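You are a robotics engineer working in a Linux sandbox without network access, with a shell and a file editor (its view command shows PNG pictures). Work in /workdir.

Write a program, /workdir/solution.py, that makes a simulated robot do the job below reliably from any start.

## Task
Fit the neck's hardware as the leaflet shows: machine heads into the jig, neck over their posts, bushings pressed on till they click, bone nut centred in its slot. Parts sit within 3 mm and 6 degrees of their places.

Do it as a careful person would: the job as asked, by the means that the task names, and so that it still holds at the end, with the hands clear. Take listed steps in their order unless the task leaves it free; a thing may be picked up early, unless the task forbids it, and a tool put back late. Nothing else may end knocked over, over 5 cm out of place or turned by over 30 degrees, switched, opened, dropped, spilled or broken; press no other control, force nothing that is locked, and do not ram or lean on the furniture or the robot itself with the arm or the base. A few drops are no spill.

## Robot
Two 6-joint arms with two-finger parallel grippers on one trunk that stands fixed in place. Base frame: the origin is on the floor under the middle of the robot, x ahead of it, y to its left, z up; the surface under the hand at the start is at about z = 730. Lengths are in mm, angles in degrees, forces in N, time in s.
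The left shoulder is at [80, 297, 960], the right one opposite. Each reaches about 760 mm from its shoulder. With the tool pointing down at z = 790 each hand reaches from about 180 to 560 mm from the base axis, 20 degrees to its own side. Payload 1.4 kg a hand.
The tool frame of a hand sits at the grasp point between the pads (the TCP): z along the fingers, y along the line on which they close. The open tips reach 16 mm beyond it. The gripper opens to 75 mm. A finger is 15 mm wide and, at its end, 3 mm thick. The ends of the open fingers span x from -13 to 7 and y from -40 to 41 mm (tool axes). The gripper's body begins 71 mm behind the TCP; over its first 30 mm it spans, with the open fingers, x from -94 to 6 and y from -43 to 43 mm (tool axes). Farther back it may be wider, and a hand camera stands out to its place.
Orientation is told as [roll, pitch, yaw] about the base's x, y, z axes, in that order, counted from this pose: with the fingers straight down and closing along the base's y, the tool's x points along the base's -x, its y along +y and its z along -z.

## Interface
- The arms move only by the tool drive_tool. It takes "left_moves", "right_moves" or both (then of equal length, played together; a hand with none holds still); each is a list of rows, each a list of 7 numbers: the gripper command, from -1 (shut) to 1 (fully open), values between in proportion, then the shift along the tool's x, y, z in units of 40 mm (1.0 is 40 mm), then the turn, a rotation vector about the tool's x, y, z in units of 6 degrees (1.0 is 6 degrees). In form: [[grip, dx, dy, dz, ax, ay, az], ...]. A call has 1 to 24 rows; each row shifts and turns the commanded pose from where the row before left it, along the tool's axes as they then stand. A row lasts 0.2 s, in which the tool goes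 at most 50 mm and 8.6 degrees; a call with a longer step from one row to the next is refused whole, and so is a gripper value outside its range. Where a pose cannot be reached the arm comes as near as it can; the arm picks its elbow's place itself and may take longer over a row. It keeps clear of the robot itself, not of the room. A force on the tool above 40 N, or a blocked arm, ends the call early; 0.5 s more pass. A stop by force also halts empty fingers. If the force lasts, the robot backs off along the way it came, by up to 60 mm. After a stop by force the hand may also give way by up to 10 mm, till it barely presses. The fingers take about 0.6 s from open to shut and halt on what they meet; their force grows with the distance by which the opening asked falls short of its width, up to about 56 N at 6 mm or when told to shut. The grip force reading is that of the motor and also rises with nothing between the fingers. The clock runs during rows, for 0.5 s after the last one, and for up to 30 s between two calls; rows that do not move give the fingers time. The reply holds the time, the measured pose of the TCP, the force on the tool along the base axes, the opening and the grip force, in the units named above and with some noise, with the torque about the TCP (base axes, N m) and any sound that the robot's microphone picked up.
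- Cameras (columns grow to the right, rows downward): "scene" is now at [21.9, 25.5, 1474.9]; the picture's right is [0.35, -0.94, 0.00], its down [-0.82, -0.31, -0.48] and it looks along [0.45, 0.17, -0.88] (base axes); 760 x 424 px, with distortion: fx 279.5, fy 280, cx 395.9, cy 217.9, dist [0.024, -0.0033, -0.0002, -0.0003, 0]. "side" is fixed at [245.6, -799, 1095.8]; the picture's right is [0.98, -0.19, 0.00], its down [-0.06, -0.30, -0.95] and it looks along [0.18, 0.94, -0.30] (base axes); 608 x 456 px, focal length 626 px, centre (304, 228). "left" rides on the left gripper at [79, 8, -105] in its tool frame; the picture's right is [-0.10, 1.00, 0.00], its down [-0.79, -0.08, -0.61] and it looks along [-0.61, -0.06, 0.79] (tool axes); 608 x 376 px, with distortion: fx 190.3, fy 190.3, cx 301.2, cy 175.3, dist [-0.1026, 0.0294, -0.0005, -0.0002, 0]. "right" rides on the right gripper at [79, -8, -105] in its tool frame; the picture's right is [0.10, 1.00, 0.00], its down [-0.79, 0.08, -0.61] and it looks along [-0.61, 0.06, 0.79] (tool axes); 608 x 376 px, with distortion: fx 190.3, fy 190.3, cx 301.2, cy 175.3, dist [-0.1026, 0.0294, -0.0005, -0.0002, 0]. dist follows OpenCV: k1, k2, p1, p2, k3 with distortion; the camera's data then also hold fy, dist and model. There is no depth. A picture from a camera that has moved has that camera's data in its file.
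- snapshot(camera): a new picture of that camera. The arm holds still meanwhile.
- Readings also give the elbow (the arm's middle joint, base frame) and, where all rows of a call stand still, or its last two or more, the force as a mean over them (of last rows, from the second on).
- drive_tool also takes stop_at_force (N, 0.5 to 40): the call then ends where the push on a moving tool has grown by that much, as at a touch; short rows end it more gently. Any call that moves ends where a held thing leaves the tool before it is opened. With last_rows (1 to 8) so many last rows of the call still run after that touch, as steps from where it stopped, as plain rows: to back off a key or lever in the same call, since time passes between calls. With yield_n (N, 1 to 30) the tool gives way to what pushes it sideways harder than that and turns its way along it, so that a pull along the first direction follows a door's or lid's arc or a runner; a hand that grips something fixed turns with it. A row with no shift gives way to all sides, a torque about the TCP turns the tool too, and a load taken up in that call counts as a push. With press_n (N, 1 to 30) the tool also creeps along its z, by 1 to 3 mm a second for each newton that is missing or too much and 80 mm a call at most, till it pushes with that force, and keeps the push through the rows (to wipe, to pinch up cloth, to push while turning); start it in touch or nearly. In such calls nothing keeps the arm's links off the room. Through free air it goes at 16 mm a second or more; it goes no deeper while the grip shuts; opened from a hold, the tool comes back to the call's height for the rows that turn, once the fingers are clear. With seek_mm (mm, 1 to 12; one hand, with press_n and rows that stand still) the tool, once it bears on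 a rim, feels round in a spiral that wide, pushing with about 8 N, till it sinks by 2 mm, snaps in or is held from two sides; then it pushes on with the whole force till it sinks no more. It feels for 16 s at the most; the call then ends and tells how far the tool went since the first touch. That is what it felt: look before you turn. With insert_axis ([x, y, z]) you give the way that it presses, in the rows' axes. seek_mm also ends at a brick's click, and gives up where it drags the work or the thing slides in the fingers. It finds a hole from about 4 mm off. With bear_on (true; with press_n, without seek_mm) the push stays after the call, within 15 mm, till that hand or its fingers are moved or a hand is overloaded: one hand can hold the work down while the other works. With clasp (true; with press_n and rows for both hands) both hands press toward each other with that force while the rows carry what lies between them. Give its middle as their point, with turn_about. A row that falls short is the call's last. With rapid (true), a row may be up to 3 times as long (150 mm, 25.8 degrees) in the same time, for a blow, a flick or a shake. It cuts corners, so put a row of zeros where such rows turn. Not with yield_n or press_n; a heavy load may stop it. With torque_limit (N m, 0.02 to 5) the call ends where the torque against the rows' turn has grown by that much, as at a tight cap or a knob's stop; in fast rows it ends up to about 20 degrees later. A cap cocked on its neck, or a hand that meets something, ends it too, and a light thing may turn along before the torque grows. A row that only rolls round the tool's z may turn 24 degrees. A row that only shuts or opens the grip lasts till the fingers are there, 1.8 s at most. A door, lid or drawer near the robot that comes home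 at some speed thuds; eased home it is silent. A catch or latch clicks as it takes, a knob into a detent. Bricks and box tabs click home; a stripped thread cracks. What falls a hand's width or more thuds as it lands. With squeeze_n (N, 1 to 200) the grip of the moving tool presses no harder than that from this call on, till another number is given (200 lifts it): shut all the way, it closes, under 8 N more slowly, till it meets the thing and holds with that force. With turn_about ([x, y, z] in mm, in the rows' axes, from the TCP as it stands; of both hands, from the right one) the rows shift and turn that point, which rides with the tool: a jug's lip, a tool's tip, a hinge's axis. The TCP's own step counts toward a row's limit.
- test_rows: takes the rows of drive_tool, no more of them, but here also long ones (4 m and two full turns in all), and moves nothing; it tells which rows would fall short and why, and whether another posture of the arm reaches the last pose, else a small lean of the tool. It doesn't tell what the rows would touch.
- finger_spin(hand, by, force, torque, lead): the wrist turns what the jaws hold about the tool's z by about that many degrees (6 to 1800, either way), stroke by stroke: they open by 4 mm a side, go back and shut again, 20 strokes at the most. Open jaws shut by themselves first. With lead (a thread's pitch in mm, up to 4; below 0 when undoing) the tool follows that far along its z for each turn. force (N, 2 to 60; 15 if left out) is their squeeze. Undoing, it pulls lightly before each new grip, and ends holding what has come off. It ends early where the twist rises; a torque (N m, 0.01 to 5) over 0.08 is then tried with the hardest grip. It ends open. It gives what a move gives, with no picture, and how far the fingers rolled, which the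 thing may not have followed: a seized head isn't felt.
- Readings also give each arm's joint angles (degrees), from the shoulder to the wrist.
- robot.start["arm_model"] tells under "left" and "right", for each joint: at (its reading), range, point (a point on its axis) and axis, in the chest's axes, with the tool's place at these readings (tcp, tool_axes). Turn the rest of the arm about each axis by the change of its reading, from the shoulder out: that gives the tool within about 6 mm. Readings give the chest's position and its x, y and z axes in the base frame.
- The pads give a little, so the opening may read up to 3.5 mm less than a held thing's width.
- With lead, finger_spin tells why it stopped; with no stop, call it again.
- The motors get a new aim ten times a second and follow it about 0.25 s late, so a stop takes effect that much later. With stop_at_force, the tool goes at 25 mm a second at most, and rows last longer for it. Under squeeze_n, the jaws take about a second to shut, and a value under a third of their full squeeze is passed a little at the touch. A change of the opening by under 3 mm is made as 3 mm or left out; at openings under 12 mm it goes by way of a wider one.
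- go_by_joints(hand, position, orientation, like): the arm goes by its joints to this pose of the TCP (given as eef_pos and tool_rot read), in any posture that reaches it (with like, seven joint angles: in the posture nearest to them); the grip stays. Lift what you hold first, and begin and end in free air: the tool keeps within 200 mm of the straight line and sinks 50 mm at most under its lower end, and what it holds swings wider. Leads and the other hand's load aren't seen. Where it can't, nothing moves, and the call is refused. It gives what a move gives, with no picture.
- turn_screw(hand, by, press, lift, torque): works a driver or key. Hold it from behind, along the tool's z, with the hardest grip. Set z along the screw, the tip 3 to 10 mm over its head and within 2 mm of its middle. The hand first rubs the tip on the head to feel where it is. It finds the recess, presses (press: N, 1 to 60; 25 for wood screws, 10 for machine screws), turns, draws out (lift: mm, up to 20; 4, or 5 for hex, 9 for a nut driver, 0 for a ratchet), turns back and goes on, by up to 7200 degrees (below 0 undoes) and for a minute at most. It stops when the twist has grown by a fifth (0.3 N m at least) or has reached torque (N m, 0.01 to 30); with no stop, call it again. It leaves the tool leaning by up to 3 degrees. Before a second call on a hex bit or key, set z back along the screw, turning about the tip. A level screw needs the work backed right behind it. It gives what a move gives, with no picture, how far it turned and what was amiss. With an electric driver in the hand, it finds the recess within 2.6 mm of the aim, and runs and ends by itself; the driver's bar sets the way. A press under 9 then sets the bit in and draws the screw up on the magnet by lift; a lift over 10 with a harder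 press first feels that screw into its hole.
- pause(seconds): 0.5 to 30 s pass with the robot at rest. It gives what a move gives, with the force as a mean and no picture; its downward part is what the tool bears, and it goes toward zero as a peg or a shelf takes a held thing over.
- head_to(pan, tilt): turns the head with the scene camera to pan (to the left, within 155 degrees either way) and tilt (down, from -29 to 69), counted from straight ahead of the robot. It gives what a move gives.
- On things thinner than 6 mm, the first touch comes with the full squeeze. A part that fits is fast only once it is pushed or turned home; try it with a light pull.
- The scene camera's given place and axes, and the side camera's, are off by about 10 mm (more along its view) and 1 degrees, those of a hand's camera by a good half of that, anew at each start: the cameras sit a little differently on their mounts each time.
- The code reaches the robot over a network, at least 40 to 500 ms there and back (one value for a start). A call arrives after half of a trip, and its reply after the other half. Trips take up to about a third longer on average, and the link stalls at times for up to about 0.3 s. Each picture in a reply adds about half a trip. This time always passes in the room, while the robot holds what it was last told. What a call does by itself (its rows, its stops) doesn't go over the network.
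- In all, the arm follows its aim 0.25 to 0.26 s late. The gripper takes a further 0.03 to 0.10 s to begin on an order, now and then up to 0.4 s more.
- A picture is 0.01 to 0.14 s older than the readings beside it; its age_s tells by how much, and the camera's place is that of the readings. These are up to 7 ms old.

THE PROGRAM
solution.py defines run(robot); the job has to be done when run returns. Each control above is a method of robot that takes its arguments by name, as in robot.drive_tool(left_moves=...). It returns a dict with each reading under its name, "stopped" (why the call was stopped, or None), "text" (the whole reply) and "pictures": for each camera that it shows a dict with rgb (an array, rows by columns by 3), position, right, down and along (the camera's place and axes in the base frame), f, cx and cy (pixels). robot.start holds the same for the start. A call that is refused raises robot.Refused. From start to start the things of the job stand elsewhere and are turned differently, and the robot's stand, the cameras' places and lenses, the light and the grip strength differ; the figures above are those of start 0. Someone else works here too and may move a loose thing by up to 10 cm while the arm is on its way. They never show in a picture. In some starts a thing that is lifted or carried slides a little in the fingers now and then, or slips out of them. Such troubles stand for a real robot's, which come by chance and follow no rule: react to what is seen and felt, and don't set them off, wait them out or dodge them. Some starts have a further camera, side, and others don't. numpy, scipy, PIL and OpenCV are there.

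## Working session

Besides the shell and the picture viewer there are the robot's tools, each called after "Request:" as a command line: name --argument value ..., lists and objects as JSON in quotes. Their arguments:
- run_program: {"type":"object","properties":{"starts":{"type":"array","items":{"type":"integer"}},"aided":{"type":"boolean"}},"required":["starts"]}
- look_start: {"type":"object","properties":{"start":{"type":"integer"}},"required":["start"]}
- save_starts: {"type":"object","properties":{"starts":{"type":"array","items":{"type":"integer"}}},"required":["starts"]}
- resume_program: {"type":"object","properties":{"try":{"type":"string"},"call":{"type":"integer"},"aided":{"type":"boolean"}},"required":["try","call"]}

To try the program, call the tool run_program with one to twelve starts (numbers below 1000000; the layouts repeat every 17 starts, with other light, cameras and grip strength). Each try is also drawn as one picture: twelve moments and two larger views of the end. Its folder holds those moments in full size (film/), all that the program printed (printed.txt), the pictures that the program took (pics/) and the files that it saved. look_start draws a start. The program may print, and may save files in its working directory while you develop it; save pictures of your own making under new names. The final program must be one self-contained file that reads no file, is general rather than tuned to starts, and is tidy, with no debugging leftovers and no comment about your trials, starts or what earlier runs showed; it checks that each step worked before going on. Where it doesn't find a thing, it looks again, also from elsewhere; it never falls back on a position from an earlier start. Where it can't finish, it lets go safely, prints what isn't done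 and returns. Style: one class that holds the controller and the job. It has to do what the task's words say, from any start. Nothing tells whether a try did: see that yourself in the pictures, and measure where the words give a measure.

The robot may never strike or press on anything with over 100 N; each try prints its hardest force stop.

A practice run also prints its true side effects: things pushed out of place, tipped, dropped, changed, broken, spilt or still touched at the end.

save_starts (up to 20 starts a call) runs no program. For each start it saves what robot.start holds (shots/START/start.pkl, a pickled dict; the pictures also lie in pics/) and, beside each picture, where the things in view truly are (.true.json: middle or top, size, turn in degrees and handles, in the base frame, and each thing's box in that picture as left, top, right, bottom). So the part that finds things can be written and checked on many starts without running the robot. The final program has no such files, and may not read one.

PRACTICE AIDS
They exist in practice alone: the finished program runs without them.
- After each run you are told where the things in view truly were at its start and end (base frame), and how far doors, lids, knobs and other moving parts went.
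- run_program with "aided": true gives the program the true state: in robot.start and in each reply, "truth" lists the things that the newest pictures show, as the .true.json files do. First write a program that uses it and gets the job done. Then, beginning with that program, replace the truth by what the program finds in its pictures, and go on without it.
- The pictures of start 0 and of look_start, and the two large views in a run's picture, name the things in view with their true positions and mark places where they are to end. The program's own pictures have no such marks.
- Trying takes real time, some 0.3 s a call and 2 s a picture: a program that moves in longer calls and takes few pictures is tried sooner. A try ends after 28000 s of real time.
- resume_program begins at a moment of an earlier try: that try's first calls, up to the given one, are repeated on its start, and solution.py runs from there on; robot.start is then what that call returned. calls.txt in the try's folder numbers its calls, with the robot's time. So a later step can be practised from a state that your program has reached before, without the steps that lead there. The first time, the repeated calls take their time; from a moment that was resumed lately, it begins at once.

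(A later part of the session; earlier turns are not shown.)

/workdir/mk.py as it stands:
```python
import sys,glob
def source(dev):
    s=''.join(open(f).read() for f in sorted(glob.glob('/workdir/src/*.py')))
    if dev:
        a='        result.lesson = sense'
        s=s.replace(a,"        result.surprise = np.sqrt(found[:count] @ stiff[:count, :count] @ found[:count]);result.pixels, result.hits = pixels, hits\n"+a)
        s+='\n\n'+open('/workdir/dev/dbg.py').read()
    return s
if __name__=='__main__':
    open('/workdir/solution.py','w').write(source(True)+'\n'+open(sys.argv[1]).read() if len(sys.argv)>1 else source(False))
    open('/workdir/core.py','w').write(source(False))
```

```bash
cd /workdir && cat src/d_state*
```

```text
# ------------------------------------------------------------------ the controller and the job

JOINTS = [0, 1, 3, 4, 5, 6]
STIFFNESS = np.array([80, 80, 80, 10, 10, 10]) * 1000.0   # N mm per radian
FRICTION = np.array([0.42, 0.45, 0.9, 0.9, 0.8, 0.75]) * DEG   # by how much each joint trails
FRICTION_BY_REACH = np.array([0, 0.0023, 0, 0, 0, 0]) * DEG
LEAD_GUESS = np.r_[np.zeros(9), 0.9, np.ones(6)]
LEAD_DOUBT = np.r_[np.full(6, 0.12 * DEG), np.ones(3), 0.8, np.full(6, 0.25)]
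LEAD_DRIFT = np.r_[np.full(6, 0.05 * DEG), np.ones(3), 0.1, np.full(6, 0.04)]
LOAD = 9   # the place of the load among the unknowns of the lead
KICK_YIELD = 0.4   # the share of a one-row kick beyond its friction that a wrist joint follows
STRAIGHTEST_ELBOW, WORKING_ELBOW = 25 * DEG, 34 * DEG
TRAVEL_HEIGHT = 100.0
EASY_POSTURE = np.array([0, 35, 95, 45, 90, 0]) * DEG
WANDER = spread(1.2, 0.25)   # what the model of an arm's errors leaves unexplained
LYING = spread((1, 1, 0), (0, 0, 1))   # the ways in which a thing slides on a level top


class Job:
    """The robot, what is known of it and of the things, and the steps of the job."""

    def __init__(self, robot):
        self.robot = robot
        self.reply = robot.start
        self.nodes, self.click_heard = [], False
        self.cover = np.zeros((0, 0))
        self.hands = [self.new_hand(name) for name in ("left", "right")]
        self.head_camera = self.new_node("scene", None, flat(), np.zeros(6))
        self.board = self.new_node("board", None, flat(), np.zeros(6), board_shape())
        self.jig = self.new_node("jig", self.board, flat(), np.zeros(6), jig_shape())
        self.neck, self.nut = self.new_part(NECK), self.new_part(NUT)
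        self.heads, self.bushings = ([self.new_part(sort) for _ in range(6)] for sort in (HEAD, BUSHING))
        self.parts = self.heads + [self.neck] + self.bushings + [self.nut]
        self.stands, self.watcher, self.neck_rest, self.jig_rest = [], None, None, None

    # ---- what is known: a tree of frames with a joint covariance

    def new_node(self, name, parent, local, sigma, form=None):
        size = len(self.cover)
        node = SimpleNamespace(name=name, parent=parent, local=local, form=form, errors=None, found=False,
                               slot=slice(size, size + len(sigma)), number=len(self.nodes))
        self.cover = np.pad(self.cover, (0, len(sigma)))
        self.cover[node.slot, node.slot] = np.diag(sigma ** 2)
        self.nodes.append(node)
        return node

    def new_part(self, sort):
        part = self.new_node(sort.name, self.board, flat(), np.zeros(6), sort.forms[0])
        part.kind, part.seat, part.presses, part.clicked = sort, None, 0, False
        return part

    @property
    def things(self):
        """The things whose places are known."""
        return [node for node in self.nodes if node.found]

    def new_hand(self, name):
        """An arm's unknowns: local error, base error, and each joint's offset, scale and flex."""
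        start = self.robot.start
        model, chest = start["arm_model"][name], np.array(start["chest position"])
        sigma = np.r_[WANDER, spread(9, 0.5), np.repeat([2.2, 0.8, 1.0], 6) * DEG]
        hand = self.new_node(name, None, None, sigma)
        hand.errors = np.zeros(len(sigma))
        hand.zero, hand.limits = (np.array(model[key])[JOINTS] * DEG for key in ("at", "range"))
        hand.pivots, hand.axes = np.array(model["point"])[JOINTS] + chest, np.array(model["axis"])[JOINTS]
        hand.axes /= np.linalg.norm(hand.axes, axis=1, keepdims=True)
        hand.home = pose(model["tcp"] + chest, Rotation.from_matrix(np.array(model["tool_axes"]).T).as_matrix())
        hand.q, hand.aim = self.joints_read(hand), self.pose_read(hand)
        hand.lead, hand.lead_cover = LEAD_GUESS.copy(), np.diag(LEAD_DOUBT ** 2)
        hand.kick, hand.grip = np.full((2, 6), 1.2 * DEG), 1.0
        mount = invert(hand.aim) @ camera_pose(start["pictures"][name])
        hand.eye, hand.camera = mount[:3, 3], self.new_node(name, hand, mount, spread((4, 4, 8), 0.5))
        return hand

    def place(self, node):
        if node is None:
            return np.eye(4)
        if node.errors is not None:
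            return self.true_tool(node, node.q)[0]
        return self.place(node.parent) @ node.local

    def slack(self, node):
        """How a frame moves, along its own axes, with each of the unknowns."""
        out = np.zeros((6, len(self.cover)))
        if node is None:
            return out
        if node.errors is not None:
            place, jacobian, terms = self.true_tool(node, node.q)
            world = np.hstack([np.eye(6), adjoint(pose(-place[:3, 3])), *(jacobian * terms[:, None])])
            out[:, node.slot] = np.kron(np.eye(2), place[:3, :3].T) @ world
            return out
        out[:, node.slot] = np.eye(6)
        return out + adjoint(invert(node.local)) @ self.slack(node.parent)

    def between(self, frame, node):
        """Pose of a node in another's frame, and how it changes with the unknowns."""
        seen = invert(self.place(frame)) @ self.place(node)
        return seen, self.slack(node) - adjoint(invert(seen)) @ self.slack(frame)

    def learn(self, sense, prior, change, weight):
        """Takes in a change that was found, with this weight, in what `sense` makes of the unknowns."""
        link = self.cover @ sense.T
        step = link @ np.linalg.solve(prior, change)
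        self.cover -= link @ np.linalg.solve(np.eye(len(prior)) + weight @ prior, weight) @ link.T
        self.cover = (self.cover + self.cover.T) / 2
        for node in self.nodes:
            if node.errors is not None:
                node.errors = node.errors + step[node.slot]
            else:
                node.local = node.local @ twist(step[node.slot])

    def attach(self, node, parent):
        """From now on a thing moves with another."""
        node.local, sense = self.between(parent, node)
        node.parent = parent
        change = np.eye(len(self.cover))
        change[node.slot] = sense
        self.cover = change @ self.cover @ change.T

    def doubt(self, node, sigma, frame=np.eye(4)):
        """Allows that a thing has moved by about this much, told in a frame on it."""
        self.cover[node.slot, node.slot] += adjoint(frame) * sigma ** 2 @ adjoint(frame).T

    @staticmethod
    def pinch(part):
        """The frame on a held part that lies between the pads, with y along the line on which they close."""
        tool = invert(part.local)
        return flat(*carry(tool, part.kind.pad), np.arctan2(-tool[0, 1], tool[1, 1]) / DEG)

    def square_up(self, part):
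        """The closing pads bring a light part into the middle between them and in line with them."""
        frame = flat(*part.kind.hold, yaw_of(self.pinch(part)))
        if part is self.nut:
            frame = flat(*part.kind.hold)
        seen = part.local @ frame
        across = ALONG * np.sign(seen[1, 1])
        part.local = pose(seen[:3, 3] * [1, 0, 1], turn(np.cross(seen[:3, 1], across)) @ seen[:3, :3]) @ invert(frame)
        change = np.eye(len(self.cover))
        change[part.slot, part.slot] = adjoint(frame) * (part.kind.give > 0.2) @ adjoint(invert(frame))
        self.cover = change @ self.cover @ change.T

    def loosen(self, thing, shift):
        """Allows that a thing has moved by about this many mm, in the ways that are open to it."""
        size = np.ptp(thing.form.points, axis=0).max()
        angle = shift * min(2.5, 160 / size)
        if thing.parent.errors is not None:
            self.doubt(thing, spread(shift, angle) * thing.kind.give, self.pinch(thing))
            if thing is self.neck:
                self.doubt(thing, spread(0, (0, 2 * shift, 0)), flat(z=13))
        else:
            lying = thing.parent is self.board and lean_of(thing.local) < 1
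            self.doubt(thing, spread(shift, angle) * (LYING > 0 if lying else 1), pose(thing.form.points.mean(0)))

    def suppose(self, node, parent, local, sigma):
        """Forgets where a thing was, and takes it to be about here."""
        node.parent, node.local = parent, local
        self.cover[node.slot] = self.cover[:, node.slot] = 0
        self.doubt(node, sigma)

    # ---- seeing

    def view(self, camera, lens=None):
        """A picture, good for as long as the camera stays where it is."""
        lens = lens or self.robot.snapshot(camera=camera.name)["pictures"][camera.name]
        hand = camera.parent
        if hand is not None:
            if np.linalg.norm(carry(self.pose_read(hand), hand.eye) - lens["position"]) > 0.55:
                self.take(self.robot.pause(seconds=0.5))   # the arm has crept on since it was read
            hand.eye = carry(invert(self.pose_read(hand)), lens["position"])
        image = cv2.GaussianBlur(lens["rgb"].astype("f4"), (0, 0), 0.6)
        return SimpleNamespace(camera=camera, lens=lens, image=image)

    def scene(self, camera):
        solid = [(thing.form, thing) for thing in self.things]
        solid += [(gripper_shape(self.opening(hand), 1.0), hand) for hand in self.hands]
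        back = invert(self.place(camera))
        return [(form, back @ self.place(node)) for form, node in solid]

    def match(self, view, nodes, edges=None):
        """Lays the edges of some things on a picture. Tells for each the share of edges found."""
        start, senses = zip(*(self.between(view.camera, node) for node in nodes))
        sense, count = np.vstack(senses), 6 * len(nodes)
        sizes = [min(np.abs(node.form.corners).max(), 300) if node.form else 40 for node in nodes]
        floor = np.concatenate([spread(0.1, 0.1 / size / DEG) for size in sizes])
        prior = sense @ self.cover @ sense.T + np.diag(floor ** 2)
        # Each thing has one more unknown: how far its bright faces bleed into dark ones.
        stiff = np.eye(count + len(nodes)) / 0.2 ** 2
        stiff[:count, :count] = np.linalg.inv(prior)
        found = np.zeros(len(stiff))
        others = [] if edges else [item for item, thing in zip(self.scene(view.camera), self.things + self.hands)
                                   if all(thing is not node for node in nodes)]

        def gather(shown=None):
            places = [place @ twist(found[6 * i:6 * i + 6]) for i, place in enumerate(start)]
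            if shown is None:
                scene = others + [(node.form, place) for node, place in zip(nodes, places)]
                shown = [edges(place) if edges else showing_edges(view.lens, node.form, place, scene)
                         for node, place in zip(nodes, places)]
            parts = [edge_motion(view.lens, place, *part[:2]) for place, part in zip(places, shown)]
            owner = np.repeat(np.arange(len(nodes)), [len(part[0]) for part in parts])
            pixels, normals, lengths, own = (np.concatenate(column) for column in zip(*parts))
            motion = (own[:, :, None] * np.eye(len(nodes))[owner][:, None, :, None]).reshape(len(own), 2, count)
            return shown, owner, pixels, normals, lengths, motion, np.vstack([part[2] for part in shown])

        shown, owner, pixels, normals, lengths, motion, steps = gather()
        result = SimpleNamespace(share=np.zeros(len(nodes)), length=np.zeros(len(nodes)), lesson=None)
        if len(owner) < 8:
            return result
        values, vectors = np.linalg.eigh(prior)
        root = vectors * np.sqrt(np.maximum(values, 0))
        if np.percentile(np.linalg.norm(motion @ root, axis=(1, 2)), 80) > 2.0:
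            found[:count] = root @ best_shift(view.image, pixels, normals, steps, motion @ root)
            shown = None
        for reach, afresh in ((4, False), (3, False), (2.5, True), (2, False), (2, False)):
            shown, owner, pixels, normals, lengths, motion, steps = gather(None if afresh else shown)
            if len(owner) < 8:
                return result
            offsets, clear = edge_offsets(view.image, pixels, normals, steps, reach)
            bleed = -np.clip(steps.mean(1) / 120, -1, 1)[:, None] * np.eye(len(nodes))[owner]
            rows = np.c_[np.einsum("ni,nik->nk", normals, motion), bleed]
            offsets += rows[:, :count] @ found[:count]
            pixels_per_mm = np.sqrt((motion[:, :, 0::6] ** 2 + motion[:, :, 1::6] ** 2).sum((1, 2)))
            trust = np.minimum(lengths, 5) / 5 / (0.5 ** 2 + (0.3 * pixels_per_mm) ** 2)
            for _ in range(3):
                weights = trust * clear / (1 + ((offsets - rows @ found) / (0.28 * reach)) ** 2)
                weight = rows.T @ (rows * weights[:, None])
                found = np.linalg.solve(stiff + weight, rows.T @ (weights * offsets))
        hits = clear * (np.abs(offsets - rows @ found) < 1.0)
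        lengths = lengths * np.minimum(np.linalg.norm(steps, axis=1) / 150, 1)
        result.length = np.bincount(owner, lengths, len(nodes))
        result.share = np.bincount(owner, hits * lengths, len(nodes)) / (result.length + 1e-6)
        weight = weight[:count, :count] - weight[:count, count:] @ np.linalg.solve(
            (weight + stiff)[count:, count:], weight[count:, :count])
        result.lesson = sense, prior, found[:count], weight
        return result

    def track(self, view, *things, play=4.0):
        """Finds things where they are expected, else within some play. Tells whether they are there or hidden."""
        result = self.match(view, things)
        weak = [thing for thing, share, length in zip(things, result.share, result.length)
                if share < 0.6 and length > 20 and thing is not self.board]
        if weak:
            cover = self.cover.copy()
            for thing in weak:
                self.loosen(thing, play)
            second = self.match(view, things)
            gain = second.share * second.length / np.maximum(second.length, result.length + 1e-6) - result.share
            if gain.sum() > 0.25:
                result = second
            else:
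                self.cover = cover
        view.missed = [thing for thing, share, length in zip(things, result.share, result.length)
                       if share < 0.25 and length > 250]
        shown = result.share @ result.length > max(0.4 * result.length.sum(), 12)
        if shown:
            self.learn(*result.lesson)
        return shown or result.length.sum() < 20

    def look(self, hand):
        """Takes a picture with a hand's camera, and finds the big things in it."""
        view = self.view(hand.camera)
        self.track(view, *[thing for thing in (self.board, self.jig, self.neck) if thing.found])
        for thing in view.missed:
            if thing is not self.board and self.neck.seat is None:
                thing.found = False
                raise RuntimeError("the %s is not where it was" % thing.name)
        return view

    def calibrate_camera(self, hand, view):
        """Finds how a camera sits on its hand from the outline of the fingers."""
        opening = self.opening(hand)
        result = self.match(view, [hand], lambda place: finger_edges(view.lens, place, opening))
        if result.share[0] > 0.5:
            self.learn(*result.lesson)
```

```bash
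cd /workdir && cat src/e_motion* src/c_image*
```

```text
    # ---- the arms: readings and kinematics

    def pose_read(self, hand):
        axes = Rotation.from_euler("xyz", self.reply[hand.name + "_tool_rot"], degrees=True).as_matrix()
        return pose(self.reply[hand.name + "_eef_pos"], axes @ attitude(0, 0))

    def joints_read(self, hand):
        """The joint readings, refined by the finer reading of the tool's place."""
        q = np.array(self.reply[hand.name + "_joint angles"])[JOINTS] * DEG
        place, jacobian = self.nominal_tool(hand, q)
        weigh = 0.035 * DEG / spread(0.1, 0.1)
        rows, error = jacobian * weigh[:, None], gap(self.pose_read(hand), place) * weigh
        return q + np.linalg.solve(rows.T @ rows + np.eye(6), rows.T @ error)

    def opening(self, hand):
        return self.reply[hand.name + "_gripper_width"]

    @staticmethod
    def nominal_tool(hand, q):
        """The tool's pose as the robot reads it at these joint angles, and its Jacobian."""
        place, ways, pivots = pose(q[..., :3] * 0), [], []
        for axis, pivot, angle in zip(hand.axes, hand.pivots, np.moveaxis(q - hand.zero, -1, 0)):
            ways.append(place[..., :3, :3] @ axis)
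            pivots.append(carry(place, pivot))
            axes = turn(angle[..., None] * axis)
            place = place @ pose(pivot - axes @ pivot, axes)
        place = place @ hand.home
        columns = np.concatenate([np.cross(ways, place[..., :3, 3] - pivots), ways], -1)
        return place, np.moveaxis(columns, 0, -1)

    def true_tool(self, hand, q):
        """The tool's pose with the arm's errors, its Jacobian, and the terms of the joints' errors."""
        levers = self.nominal_tool(hand, q)[1][..., 2, :] / 400
        terms = np.stack([np.ones_like(q), q - EASY_POSTURE, levers], -2)
        place, jacobian = self.nominal_tool(hand, q + (terms * hand.errors[12:].reshape(3, 6)).sum(-2))
        place = twist(hand.errors[6:12]) @ place
        place = pose(place[..., :3, 3] + hand.errors[:3], turn(hand.errors[3:6]) @ place[..., :3, :3])
        return place, jacobian, terms

    def solve(self, hand, goal, q=None):
        """Joint angles for poses, well inside their limits, and by how much they miss them."""
        if q is None:
            way = goal[..., :3, 3] - hand.pivots[0]
            q = np.zeros(goal.shape[:-2] + (6,)) + EASY_POSTURE
            heading = np.arctan2(way[..., 1], way[..., 0])
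            q[..., 0] = heading * hand.axes[0, 2]
            q[..., 5] = wrap(heading / DEG - yaw_of(goal) + 180) * DEG * hand.axes[0, 2]
        low, high = (hand.limits + np.array([5, -5]) * DEG).T
        low[2] = STRAIGHTEST_ELBOW
        weigh = spread(1, 200 / DEG)
        q = np.clip(q, low, high)
        for _ in range(8):
            place, jacobian, _ = self.true_tool(hand, q)
            error, rows = (gap(goal, place) * weigh)[..., None], jacobian * weigh[:, None]
            miss = np.linalg.norm(error[..., 0], axis=-1)
            if miss.max() < 0.02:
                break
            step, free = np.zeros(q.shape), np.ones(q.shape)
            for _ in range(2):
                part = rows * free[..., None, :]
                normal = part.swapaxes(-1, -2) @ part + np.eye(6) * (1 + 20 * miss[..., None, None])
                step += np.linalg.solve(normal, part.swapaxes(-1, -2) @ (error - rows @ step[..., None]))[..., 0]
                free = (q + step > low) & (q + step < high)
                step = np.clip(step, low - q, high - q)
            q = q + step / np.maximum(1, np.abs(step).max(-1, keepdims=True) / 0.7)
        return q, miss

    def point_jacobian(self, hand, point):
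        """How a point of the tool moves and turns with the joints."""
        place, jacobian, _ = self.true_tool(hand, hand.q)
        return adjoint(pose(-place[:3, :3] @ point)) @ jacobian

    def lead_terms(self, hand, q, way):
        """A joint's command has to lead it by these terms times the unknowns in hand.lead.

        They stand for each joint's offset, an offset of the aim, the load, and each joint's friction."""
        jacobian = self.nominal_tool(hand, q)[1]
        friction = FRICTION + FRICTION_BY_REACH * np.abs(jacobian[2])
        return np.c_[np.eye(6), np.linalg.inv(jacobian)[:, :3], jacobian[2] / STIFFNESS,
                     np.diag(way * friction)]

    def lead(self, hand, q, way=0.0):
        """The command that leaves the arm at q, after its joints have moved this way."""
        return q + self.lead_terms(hand, q, way) @ hand.lead

    # ---- the arms: moving

    def take(self, reply):
        """Takes in new readings. What is known of an arm's local errors fades as it moves."""
        self.reply = reply
        self.click_heard |= any(line.startswith("heard") and ("snap" in line or "click" in line)
                                for line in reply["text"].splitlines())
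        for hand in self.hands:
            before, hand.q = hand.q, self.joints_read(hand)
            travel = np.linalg.norm((hand.q - before) * [450, 450, 350, 240, 240, 100])
            if travel < 0.5:
                continue
            keep, local = np.exp(-(travel + 3) / 100), slice(hand.slot.start, hand.slot.start + 6)
            hand.errors[:6] *= keep
            self.cover[local] *= keep
            self.cover[:, local] *= keep
            self.cover[local, local] += np.diag(WANDER ** 2 * (1 - keep ** 2))
            hand.lead_cover += np.diag(LEAD_DRIFT ** 2 * travel / 300)

    def rows_to(self, hand, goal, aim, longest=1.0):
        """Rows of drive_tool from one commanded pose to another."""
        whole = untwist(invert(aim) @ goal)
        count = 1 + int(max(np.linalg.norm(whole[:3]) / 48, np.linalg.norm(whole[3:]) / 8.3 / DEG) / longest)
        rows = []
        for left in range(count, 0, -1):
            step = untwist(invert(aim) @ goal) / left
            aim = aim @ twist(step)
            rows.append([hand.grip] + (step / spread(40, 6)).tolist())
        return rows

    def command(self, hand, path, rapid=False):
        """Plays joint commands, about one a row. Tells whether all of them ran."""
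        rows = []
        for goal in self.nominal_tool(hand, np.clip(path, *hand.limits.T))[0]:
            rows += self.rows_to(hand, goal, hand.aim, 3 if rapid else 1)
            hand.aim = goal
        for first in range(0, len(rows), 24):
            self.take(self.robot.drive_tool(rapid=rapid, **{hand.name + "_moves": rows[first:first + 24]}))
            if self.reply["stopped"] or "out of reach" in self.reply["text"]:
                self.take_aim(hand)
                return False
        return True

    def take_aim(self, hand):
        """Sets the commanded pose to the present one, so that it is known again."""
        hand.aim = self.pose_read(hand)
        try:
            self.take(self.robot.go_by_joints(hand=hand.name, position=self.reply[hand.name + "_eef_pos"],
                                              orientation=self.reply[hand.name + "_tool_rot"]))
        except self.robot.Refused:
            hand.lead_cover[6:9, 6:9] += np.eye(3) * 3.0 ** 2

    def follow(self, hand, path, in_free_air=True):
        """Goes through joint postures and ends at rest. Learns from where the arm ends."""
        commands, way, run, last = [], np.zeros(6), np.zeros(6), hand.q
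        for q in path:
            change = np.where(np.abs(q - last) > 0.12 * DEG, q - last, 0)
            run = np.where(change * way < 0, 0, run) + np.abs(change)
            way, last = np.where(change != 0, np.sign(change), way), last + change
            commands.append(self.lead(hand, q, way))
        if not self.command(hand, commands + commands[-1:] * 3 + [self.lead(hand, path[-1])]) and in_free_air:
            raise RuntimeError("the %s arm was stopped: %s" % (hand.name, self.reply["stopped"]))
        short, terms = path[-1] - hand.q, self.lead_terms(hand, path[-1], way)
        moved = (run > 0.8 * DEG) & (np.abs(short) < 2.5 * DEG) & in_free_air
        noise = (np.eye(6) * (0.14 * DEG) ** 2 + terms[:, 6:9] @ terms[:, 6:9].T * 0.7 ** 2)[moved][:, moved]
        link = hand.lead_cover @ terms[moved].T
        gain = link @ np.linalg.inv(terms[moved] @ link + noise)
        hand.lead += gain @ short[moved]
        hand.lead_cover -= gain @ link.T

    def line(self, hand, q, goal, step):
        """Joint postures along a straight way from a posture to a pose, slower at the ends."""
        start, end = self.true_tool(hand, q)[0], self.solve(hand, goal)[0]
        way = gap(self.true_tool(hand, end)[0], start)
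        count = 2 + int(max(np.linalg.norm(way[:3]) / step, np.abs(end - q).max() / (0.25 * step * DEG)))
        share = (1 - np.cos(np.arange(1, count + 1) / count * np.pi))[:, None] / 2
        guess = q + (end - q) * share
        axes = (turn(way[3:] * share) @ start[:3, :3] if np.abs(end - q)[5] < 60 * DEG
                else self.true_tool(hand, guess)[0][:, :3, :3])
        return list(self.solve(hand, pose(start[:3, 3] + way[:3] * share, axes), guess)[0][:-1]) + [end]

    def move(self, hand, *goals, step=25.0):
        path = [hand.q]
        for goal in goals:
            path += self.line(hand, path[-1], goal, step)
        self.follow(hand, path[1:])

    def rise(self, hand, height):
        self.move(hand, flat(z=height) @ self.place(hand), step=6.0)

    def travel(self, hand, goal):
        """Goes to a pose, high enough to pass over everything on the board."""
        stops = [self.place(hand), goal]
        if np.abs(gap(*stops)[[0, 1, 5]] / [30, 30, 0.3]).max() < 1:
            return self.move(hand, goal, step=15.0)
        lacks = [self.place(self.board)[2, 3] + TRAVEL_HEIGHT - stop[2, 3] for stop in stops]
        return self.move(hand, *[flat(z=lack) @ stop for lack, stop in zip(lacks, stops) if lack > 3], goal)

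    def park(self, hand):
        goal = pose(hand.pivots[0] * [0, 1.4, 1] + [330, 0, 10], attitude(hand.pivots[0][1] / 15, 0))
        if np.linalg.norm(gap(goal, self.place(hand))[:3]) > 40:
            self.travel(hand, goal)

    def over(self, hand, goal, height):
        """The pose from which the shoulder alone lowers the hand by this much to a goal."""
        q = self.solve(hand, goal)[0]
        q[1] += height / self.true_tool(hand, q)[1][2, 1]
        return self.true_tool(hand, q)[0]

    def steer(self, hand, goal, point):
        """Turns of the shoulder and the wrist that give a point of the tool its place and yaw in a goal."""
        now, used, change = self.place(hand), [1, 3, 4, 5], np.zeros(6)
        jacobian = self.point_jacobian(hand, point)[[0, 1, 2, 5]]
        error = gap(goal @ pose(point), now @ pose(point))[[0, 1, 2, 5]]
        for _ in range(3):
            change[used] += np.linalg.solve(jacobian[:, used], error)
            error = gap(goal @ pose(point), self.true_tool(hand, hand.q + change)[0] @ pose(point))[[0, 1, 2, 5]]
        return change

    def trim(self, hand, goal, point, tolerance):
        """Nudges the wrist till the shoulder's arc leads a point of the tool to its goal.

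        Tells how far off it was at first, in mm."""
        offs = []
        for _ in range(8):
            change = self.steer(hand, goal, point) * [0, 0, 0, 1, 1, 1]
            effect = np.linalg.norm(self.point_jacobian(hand, point)[:2], axis=0)
            off = np.abs(change) * np.maximum(effect, 30)
            offs.append(np.linalg.norm(off))
            if off.max() < tolerance:
                break
            way, before = np.sign(change) * (off > 0.7 * tolerance), hand.q
            side = (way > 0).astype(int), np.arange(6)
            kick = way * (hand.kick[side] + np.minimum(np.abs(change), 2 * DEG) / KICK_YIELD)
            if not self.command(hand, self.lead(hand, hand.q) + np.outer([1, 0, 0], kick)):
                raise RuntimeError("the %s wrist was stopped" % hand.name)
            short = way * (np.clip(change, -2 * DEG, 2 * DEG) - (hand.q - before))
            share = 0.6 / (1 + np.abs(change) / (0.5 * DEG))
            hand.kick[side] = np.clip(hand.kick[side] + share * short / KICK_YIELD, 0.5 * DEG, 2.5 * DEG)
        if offs[-1] > 5:
            raise RuntimeError("the %s wrist does not follow" % hand.name)
        return offs[0]

    def lower(self, hand, goal, point, beyond=0.0, in_free_air=True):
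        """Lowers a point of the tool to its height in a goal by the shoulder, then straight on down."""
        change = self.steer(hand, goal, point) * [0, 1, 0, 0, 0, 0]
        count = 2 + int(abs(change[1]) / (0.4 * DEG))
        path = [hand.q + change * share for share in np.arange(1, count + 1) / count]
        if beyond:
            path += self.line(hand, path[-1], flat(z=-beyond) @ self.true_tool(hand, path[-1])[0], 4.0)
        self.follow(hand, path, in_free_air)

    def push(self, hand, point, force):
        """Presses straight down with a point of the tool, so briefly that the arm does not count as blocked."""
        strain = -force * self.point_jacobian(hand, point)[2] / STIFFNESS
        rest = self.lead(hand, hand.q)
        strain += self.lead(hand, hand.q, np.sign(strain) * np.minimum(np.abs(strain) / DEG, 1)) - rest
        self.command(hand, rest + np.outer([0.2, 0.4, 0.6, 1, 1, 0.6, 0.3, 0, 0], strain), rapid=True)

    def set_fingers(self, hand, opening):
        hand.grip = float(np.clip(opening / 37.5 - 1, -1, 1))
        self.take(self.robot.drive_tool(**{hand.name + "_moves": [[hand.grip] + [0.0] * 6] * 3}))

# ------------------------------------------------------------------ pictures

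GREEN, RED, PALE, YELLOW = np.array([(-1, 1.5, -0.5), (1, -0.3, 0), (0, 0, 1), (1, 0, -1)], "f4")


def project(lens, points):
    """Pixels of points given in the camera's frame."""
    x, y = (points[..., i] / np.maximum(points[..., 2], 1e-3) for i in (0, 1))
    k1, k2, p1, p2, k3 = lens.get("dist", np.zeros(5))
    r = np.minimum(x * x + y * y, 12)
    bend = 1 + r * (k1 + r * (k2 + r * k3))
    u = x * bend + 2 * p1 * x * y + p2 * (r + 2 * x * x)
    v = y * bend + p1 * (r + 2 * y * y) + 2 * p2 * x * y
    return np.stack([lens["f"] * u + lens["cx"], lens.get("fy", lens["f"]) * v + lens["cy"]], -1)


def in_picture(lens, points, margin=3):
    pixels = project(lens, points)
    size = np.array(lens["rgb"].shape[1::-1])
    return ((points[..., 2] > 15) & (np.hypot(points[..., 0], points[..., 1]) < 2.2 * points[..., 2])
            & (pixels > margin).all(-1) & (pixels < size - 1 - margin).all(-1))


def camera_pose(lens):
    axes = np.array([lens["right"], lens["down"], lens["along"]], float).T
    return pose(lens["position"], Rotation.from_matrix(axes).as_matrix())


def showing_edges(lens, form, place, scene):
    """The edge points of a shape that show in a picture, and the step in colour across each.

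    The shape's place and those in the scene are given in the camera's frame."""
    points = carry(place, form.points)
    across = np.cross(points, form.pieces @ place[:3, :3].T)[:, :2]
    size = np.linalg.norm(across, axis=1)
    facing = size > 0.2 * np.linalg.norm(points, axis=1) * np.linalg.norm(form.pieces, axis=1)
    i = np.flatnonzero(in_picture(lens, points) & facing)
    rays = points[i] / points[i, 2:]
    pixel = np.c_[across[i] / size[i, None], np.zeros(len(i))] / lens["f"]
    depth, material = cast(scene, np.zeros(3), np.vstack([rays + pixel * k for k in (1.2, -1.2, 0.15, -0.15)]))
    material = material.reshape(4, -1)
    colour = PALETTE[material]
    wide, close = np.nan_to_num(colour[0] - colour[1]), np.nan_to_num(colour[2] - colour[3])
    strength = np.linalg.norm(close, axis=1)
    good = ((depth.reshape(4, -1)[2:].min(0) > points[i, 2] * 0.996 - 0.4) & (strength > 35)
            & (np.linalg.norm(close - wide, axis=1) < 0.5 * strength)
            & ((material != MATERIALS.index("mirror")).all(0) | (material == MATERIALS.index("chrome")).any(0)))
    gleam, wide = GLEAM[material[:2, good]], wide[good]
    steady = np.linalg.solve(np.eye(3) + np.einsum("snki,snkj->nij", gleam, gleam), wide[..., None])[..., 0]
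    steady *= ((steady * wide).sum(1) / ((steady ** 2).sum(1) + 1e-9))[:, None]
    return form.points[i[good]], form.pieces[i[good]], steady


def finger_edges(lens, place, opening):
    """Like showing_edges, for the outline of the two fingers."""
    z = np.linspace(14.5, -43, 48)
    outer, back, inner = (np.interp(-z, -FINGER[:, 0], FINGER[:, i]) for i in (1, 2, 3))
    front = np.full(len(z), FINGER_FRONT)
    points, pieces = [], []
    for side in (-1, 1):
        curves = [np.c_[x, side * (opening / 2 + y), z]
                  for x, y in ((front, outer), (back, inner), (front, inner))]
        out, rear, fore = (project(lens, carry(place, curve)) for curve in curves)
        shown = [z < np.inf] + [(side * (a[:, 0] - np.interp(a[:, 1], b[:, 1], b[:, 0])) < -0.3)
                                & (a[:, 1] < out[-1, 1] - 8) for a, b in ((rear, fore), (fore, rear))]
        for curve, keep, way in zip(curves, shown, (side, -side, -side)):
            points.append(curve[keep])
            pieces.append(np.gradient(curve, axis=0)[keep] * way)
    points = np.vstack(points)
    return points, np.vstack(pieces), np.tile([-90.0, -110.0, -90.0], (len(points), 1))


def edge_motion(lens, place, points, pieces):
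    """Pixels of edge points, their normals, lengths, and how they move with a twist of the shape."""
    seen = carry(place, points)
    pixels = project(lens, seen)
    slope = np.stack([project(lens, seen + axis * 0.02) - pixels for axis in place[:3, :3].T], 2) / 0.02
    along = np.einsum("nij,nj->ni", slope, pieces)
    length = np.linalg.norm(along, axis=1) + 1e-9
    normals = np.c_[-along[:, 1], along[:, 0]] / length[:, None]
    return pixels, normals, length, np.concatenate([slope, np.cross(points[:, None], slope)], 2)


def edge_offsets(image, pixels, normals, steps, reach):
    """How far along its normal each expected colour step is found, and how clearly (0 to 1)."""
    offsets = np.arange(-reach - 1, reach + 1.01, 0.5)
    line = pixels[:, None] + normals[:, None] * offsets[None, :, None]
    sideways = normals[:, None, ::-1] * [1, -1]
    colours = sum(cv2.remap(image, (line + sideways * k).astype("f4"), None, cv2.INTER_LINEAR,
                            borderMode=cv2.BORDER_REPLICATE) for k in (-0.8, 0, 0.8)) / 3
    level = np.einsum("nkc,nc->nk", colours, steps / (steps ** 2).sum(1, keepdims=True))
    rise = (level[:, 4:] - level[:, :-4] + level[:, 3:-1] - level[:, 1:-3]) / 2
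    offsets, before, here, after = offsets[3:-3], rise[:, :-2], rise[:, 1:-1], rise[:, 2:]
    peaks = np.where((here >= before) & (here > after), here, 0)
    best = (np.arange(len(pixels)),
            (np.minimum(peaks, 0.6) * np.exp(-0.5 * (offsets / reach) ** 2)).argmax(1))
    a, b, c = before[best], here[best], after[best]
    fine = 0.25 * np.clip((a - c) / np.minimum(a - 2 * b + c, -1e-6), -1, 1)
    return offsets[best[1]] + fine, np.clip((peaks[best] - 0.07) / 0.18, 0, 1)


def best_shift(image, pixels, normals, steps, motion):
    """Searches normally distributed unknowns for the values that lay edge points on their edges.

    motion tells how each point moves in the picture for one standard deviation of each unknown."""
    random = np.random.RandomState(0)
    keep = random.permutation(len(pixels))[:220]
    pixels, motion = pixels[keep], motion[keep]
    wanted = (normals[:, :, None] * (steps / (steps ** 2).sum(1, keepdims=True))[:, None])[keep]
    wanted = wanted.reshape(-1, 6).astype("f4")
    mean, cover = np.zeros(motion.shape[2]), np.eye(motion.shape[2]) * 1.7
    for _ in range(12):
        scatter = np.sqrt(np.einsum("nik,kl,nil->", motion, cover, motion) / len(keep))
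        blur = np.clip(scatter / 4, 0.8, 3.5)
        soft = cv2.GaussianBlur(image, (0, 0), blur)
        slopes = np.concatenate([cv2.Sobel(soft, -1, *way, ksize=1) for way in ((1, 0), (0, 1))], 2)
        slopes[[0, -1]] = slopes[:, [0, -1]] = 0
        tries = random.multivariate_normal(mean, cover, 1500)
        u, v = (np.clip(pixels[:, i] + tries @ motion[:, i].T + 0.5, 0, image.shape[1 - i] - 1).astype(int)
                for i in (0, 1))
        rise = np.einsum("snk,nk->sn", slopes[v, u], wanted) * np.hypot(blur, 1) * 1.25
        score = np.clip(rise, -0.1, 0.5).mean(1) - 0.002 * (tries ** 2).sum(1)
        best = tries[np.argsort(-score)[:80]]
        mean, cover = best.mean(0), np.cov(best.T) * 1.2
        if scatter < 1.2:
            break
    return mean


def stamp(form, rest, cell, margin):
    """A shape in a resting pose as seen from above on the felt, and the place of that picture's corner."""
    corners = np.clip(carry(rest, form.corners), *np.percentile(carry(rest, form.points), [0, 100], axis=0))
    x, y = (np.arange(corners[:, i].min() - margin, corners[:, i].max() + margin, cell / 2) for i in (0, 1))
    colours = PALETTE[heights([(form, rest)], grid_of(x, y))[1]]
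    colours = np.where(np.isnan(colours), COLOURS["felt"], colours).astype("f4")
    return cv2.GaussianBlur(colours, (0, 0), 1.5)[::2, ::2], (x[0], y[0])


def top_view(lens, image, frame, half, cell):
    """A picture laid out on the plane z = 0 of a frame that is given in the camera's frame."""
    x, y = (np.arange(-size, size, cell) for size in half)
    points = carry(frame, grid_of(x, y))
    top = cv2.remap(image.astype("f4"), project(lens, points).astype("f4"), None, cv2.INTER_LINEAR)
    top[~in_picture(lens, points)] = np.median(image[::8, ::8])
    return top


def felt_in(view, frame):
    """The pose of the board's green top in the plane z = 0 of a frame, or None."""
    cell, half = 5.0, np.array([700, 900])
    green = top_view(view.lens, view.image @ GREEN, frame, half, cell)
    mask = cv2.medianBlur((green > max(12, 0.5 * np.percentile(green, 99))).astype("u1"), 3)
    mask = cv2.morphologyEx(mask, cv2.MORPH_CLOSE, np.ones((23, 23)))
    for outline in cv2.findContours(mask, cv2.RETR_EXTERNAL, cv2.CHAIN_APPROX_SIMPLE)[0]:
        middle, size, angle = cv2.minAreaRect(outline)
        if np.abs(np.sort(size) * cell / 2 - BOARD_HALF).max() < 25:
            angle += 90 * (size[0] > size[1])
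            return flat(*(np.array(middle) * cell - half), yaw=(angle + 90) % 180 - 90)
    return None


def sightings(view, frame, half, cell, yaws, tint, stamps):
    """Where stamps match the top view of a picture, compared in one tint: (score, stamp, pose), best first."""
    image, found = view.image @ tint, []
    for yaw in yaws:
        top = top_view(view.lens, image, frame @ flat(yaw=yaw), half, cell)
        for number, (colours, corner) in enumerate(stamps):
            template = (colours @ tint).astype("f4")
            contrast = cv2.matchTemplate(top, template, cv2.TM_CCOEFF) / template.var() / template.size
            score = cv2.matchTemplate(top, template, cv2.TM_CCOEFF_NORMED) * np.clip(contrast / 0.4, 0, 1)
            for peak in np.argwhere((score > 0.35) & (score == cv2.dilate(score, np.ones((9, 9))))):
                place = flat(yaw=yaw) @ flat(*(peak[::-1] * cell - half - corner))
                found.append((score[tuple(peak)], number, place))
    return sorted(found, key=lambda item: -item[0])
```

```bash
cd /workdir && python mk.py && python -c "import ast;ast.parse(open('solution.py').read())" && wc -l solution.py && awk 'length>120' solution.py | wc -l && grep -n "open(\|truth\|pickle\|DROP" solution.py; cat dev/sum.sh
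```

```text
1702 solution.py
0
for d in "$@"; do echo "== $(basename $d): $(grep -cE '^PLAN' $d/log.txt) carries, $(grep -c '^   push' $d/log.txt) pushes; $(grep GAUGE $d/log.txt | sed -E 's/GAUGE (True|False) \[[^]]*\] \[ *([-0-9.]+).*true/\1 \2 true/' | tr '\n' ';')"; grep -E "^TROUBLE|GAVE UP|CRASH|left the tool|passed its limit" $d/log.txt | cut -c1-110; grep -q FINISHED $d/log.txt || echo NOT FINISHED; done
```

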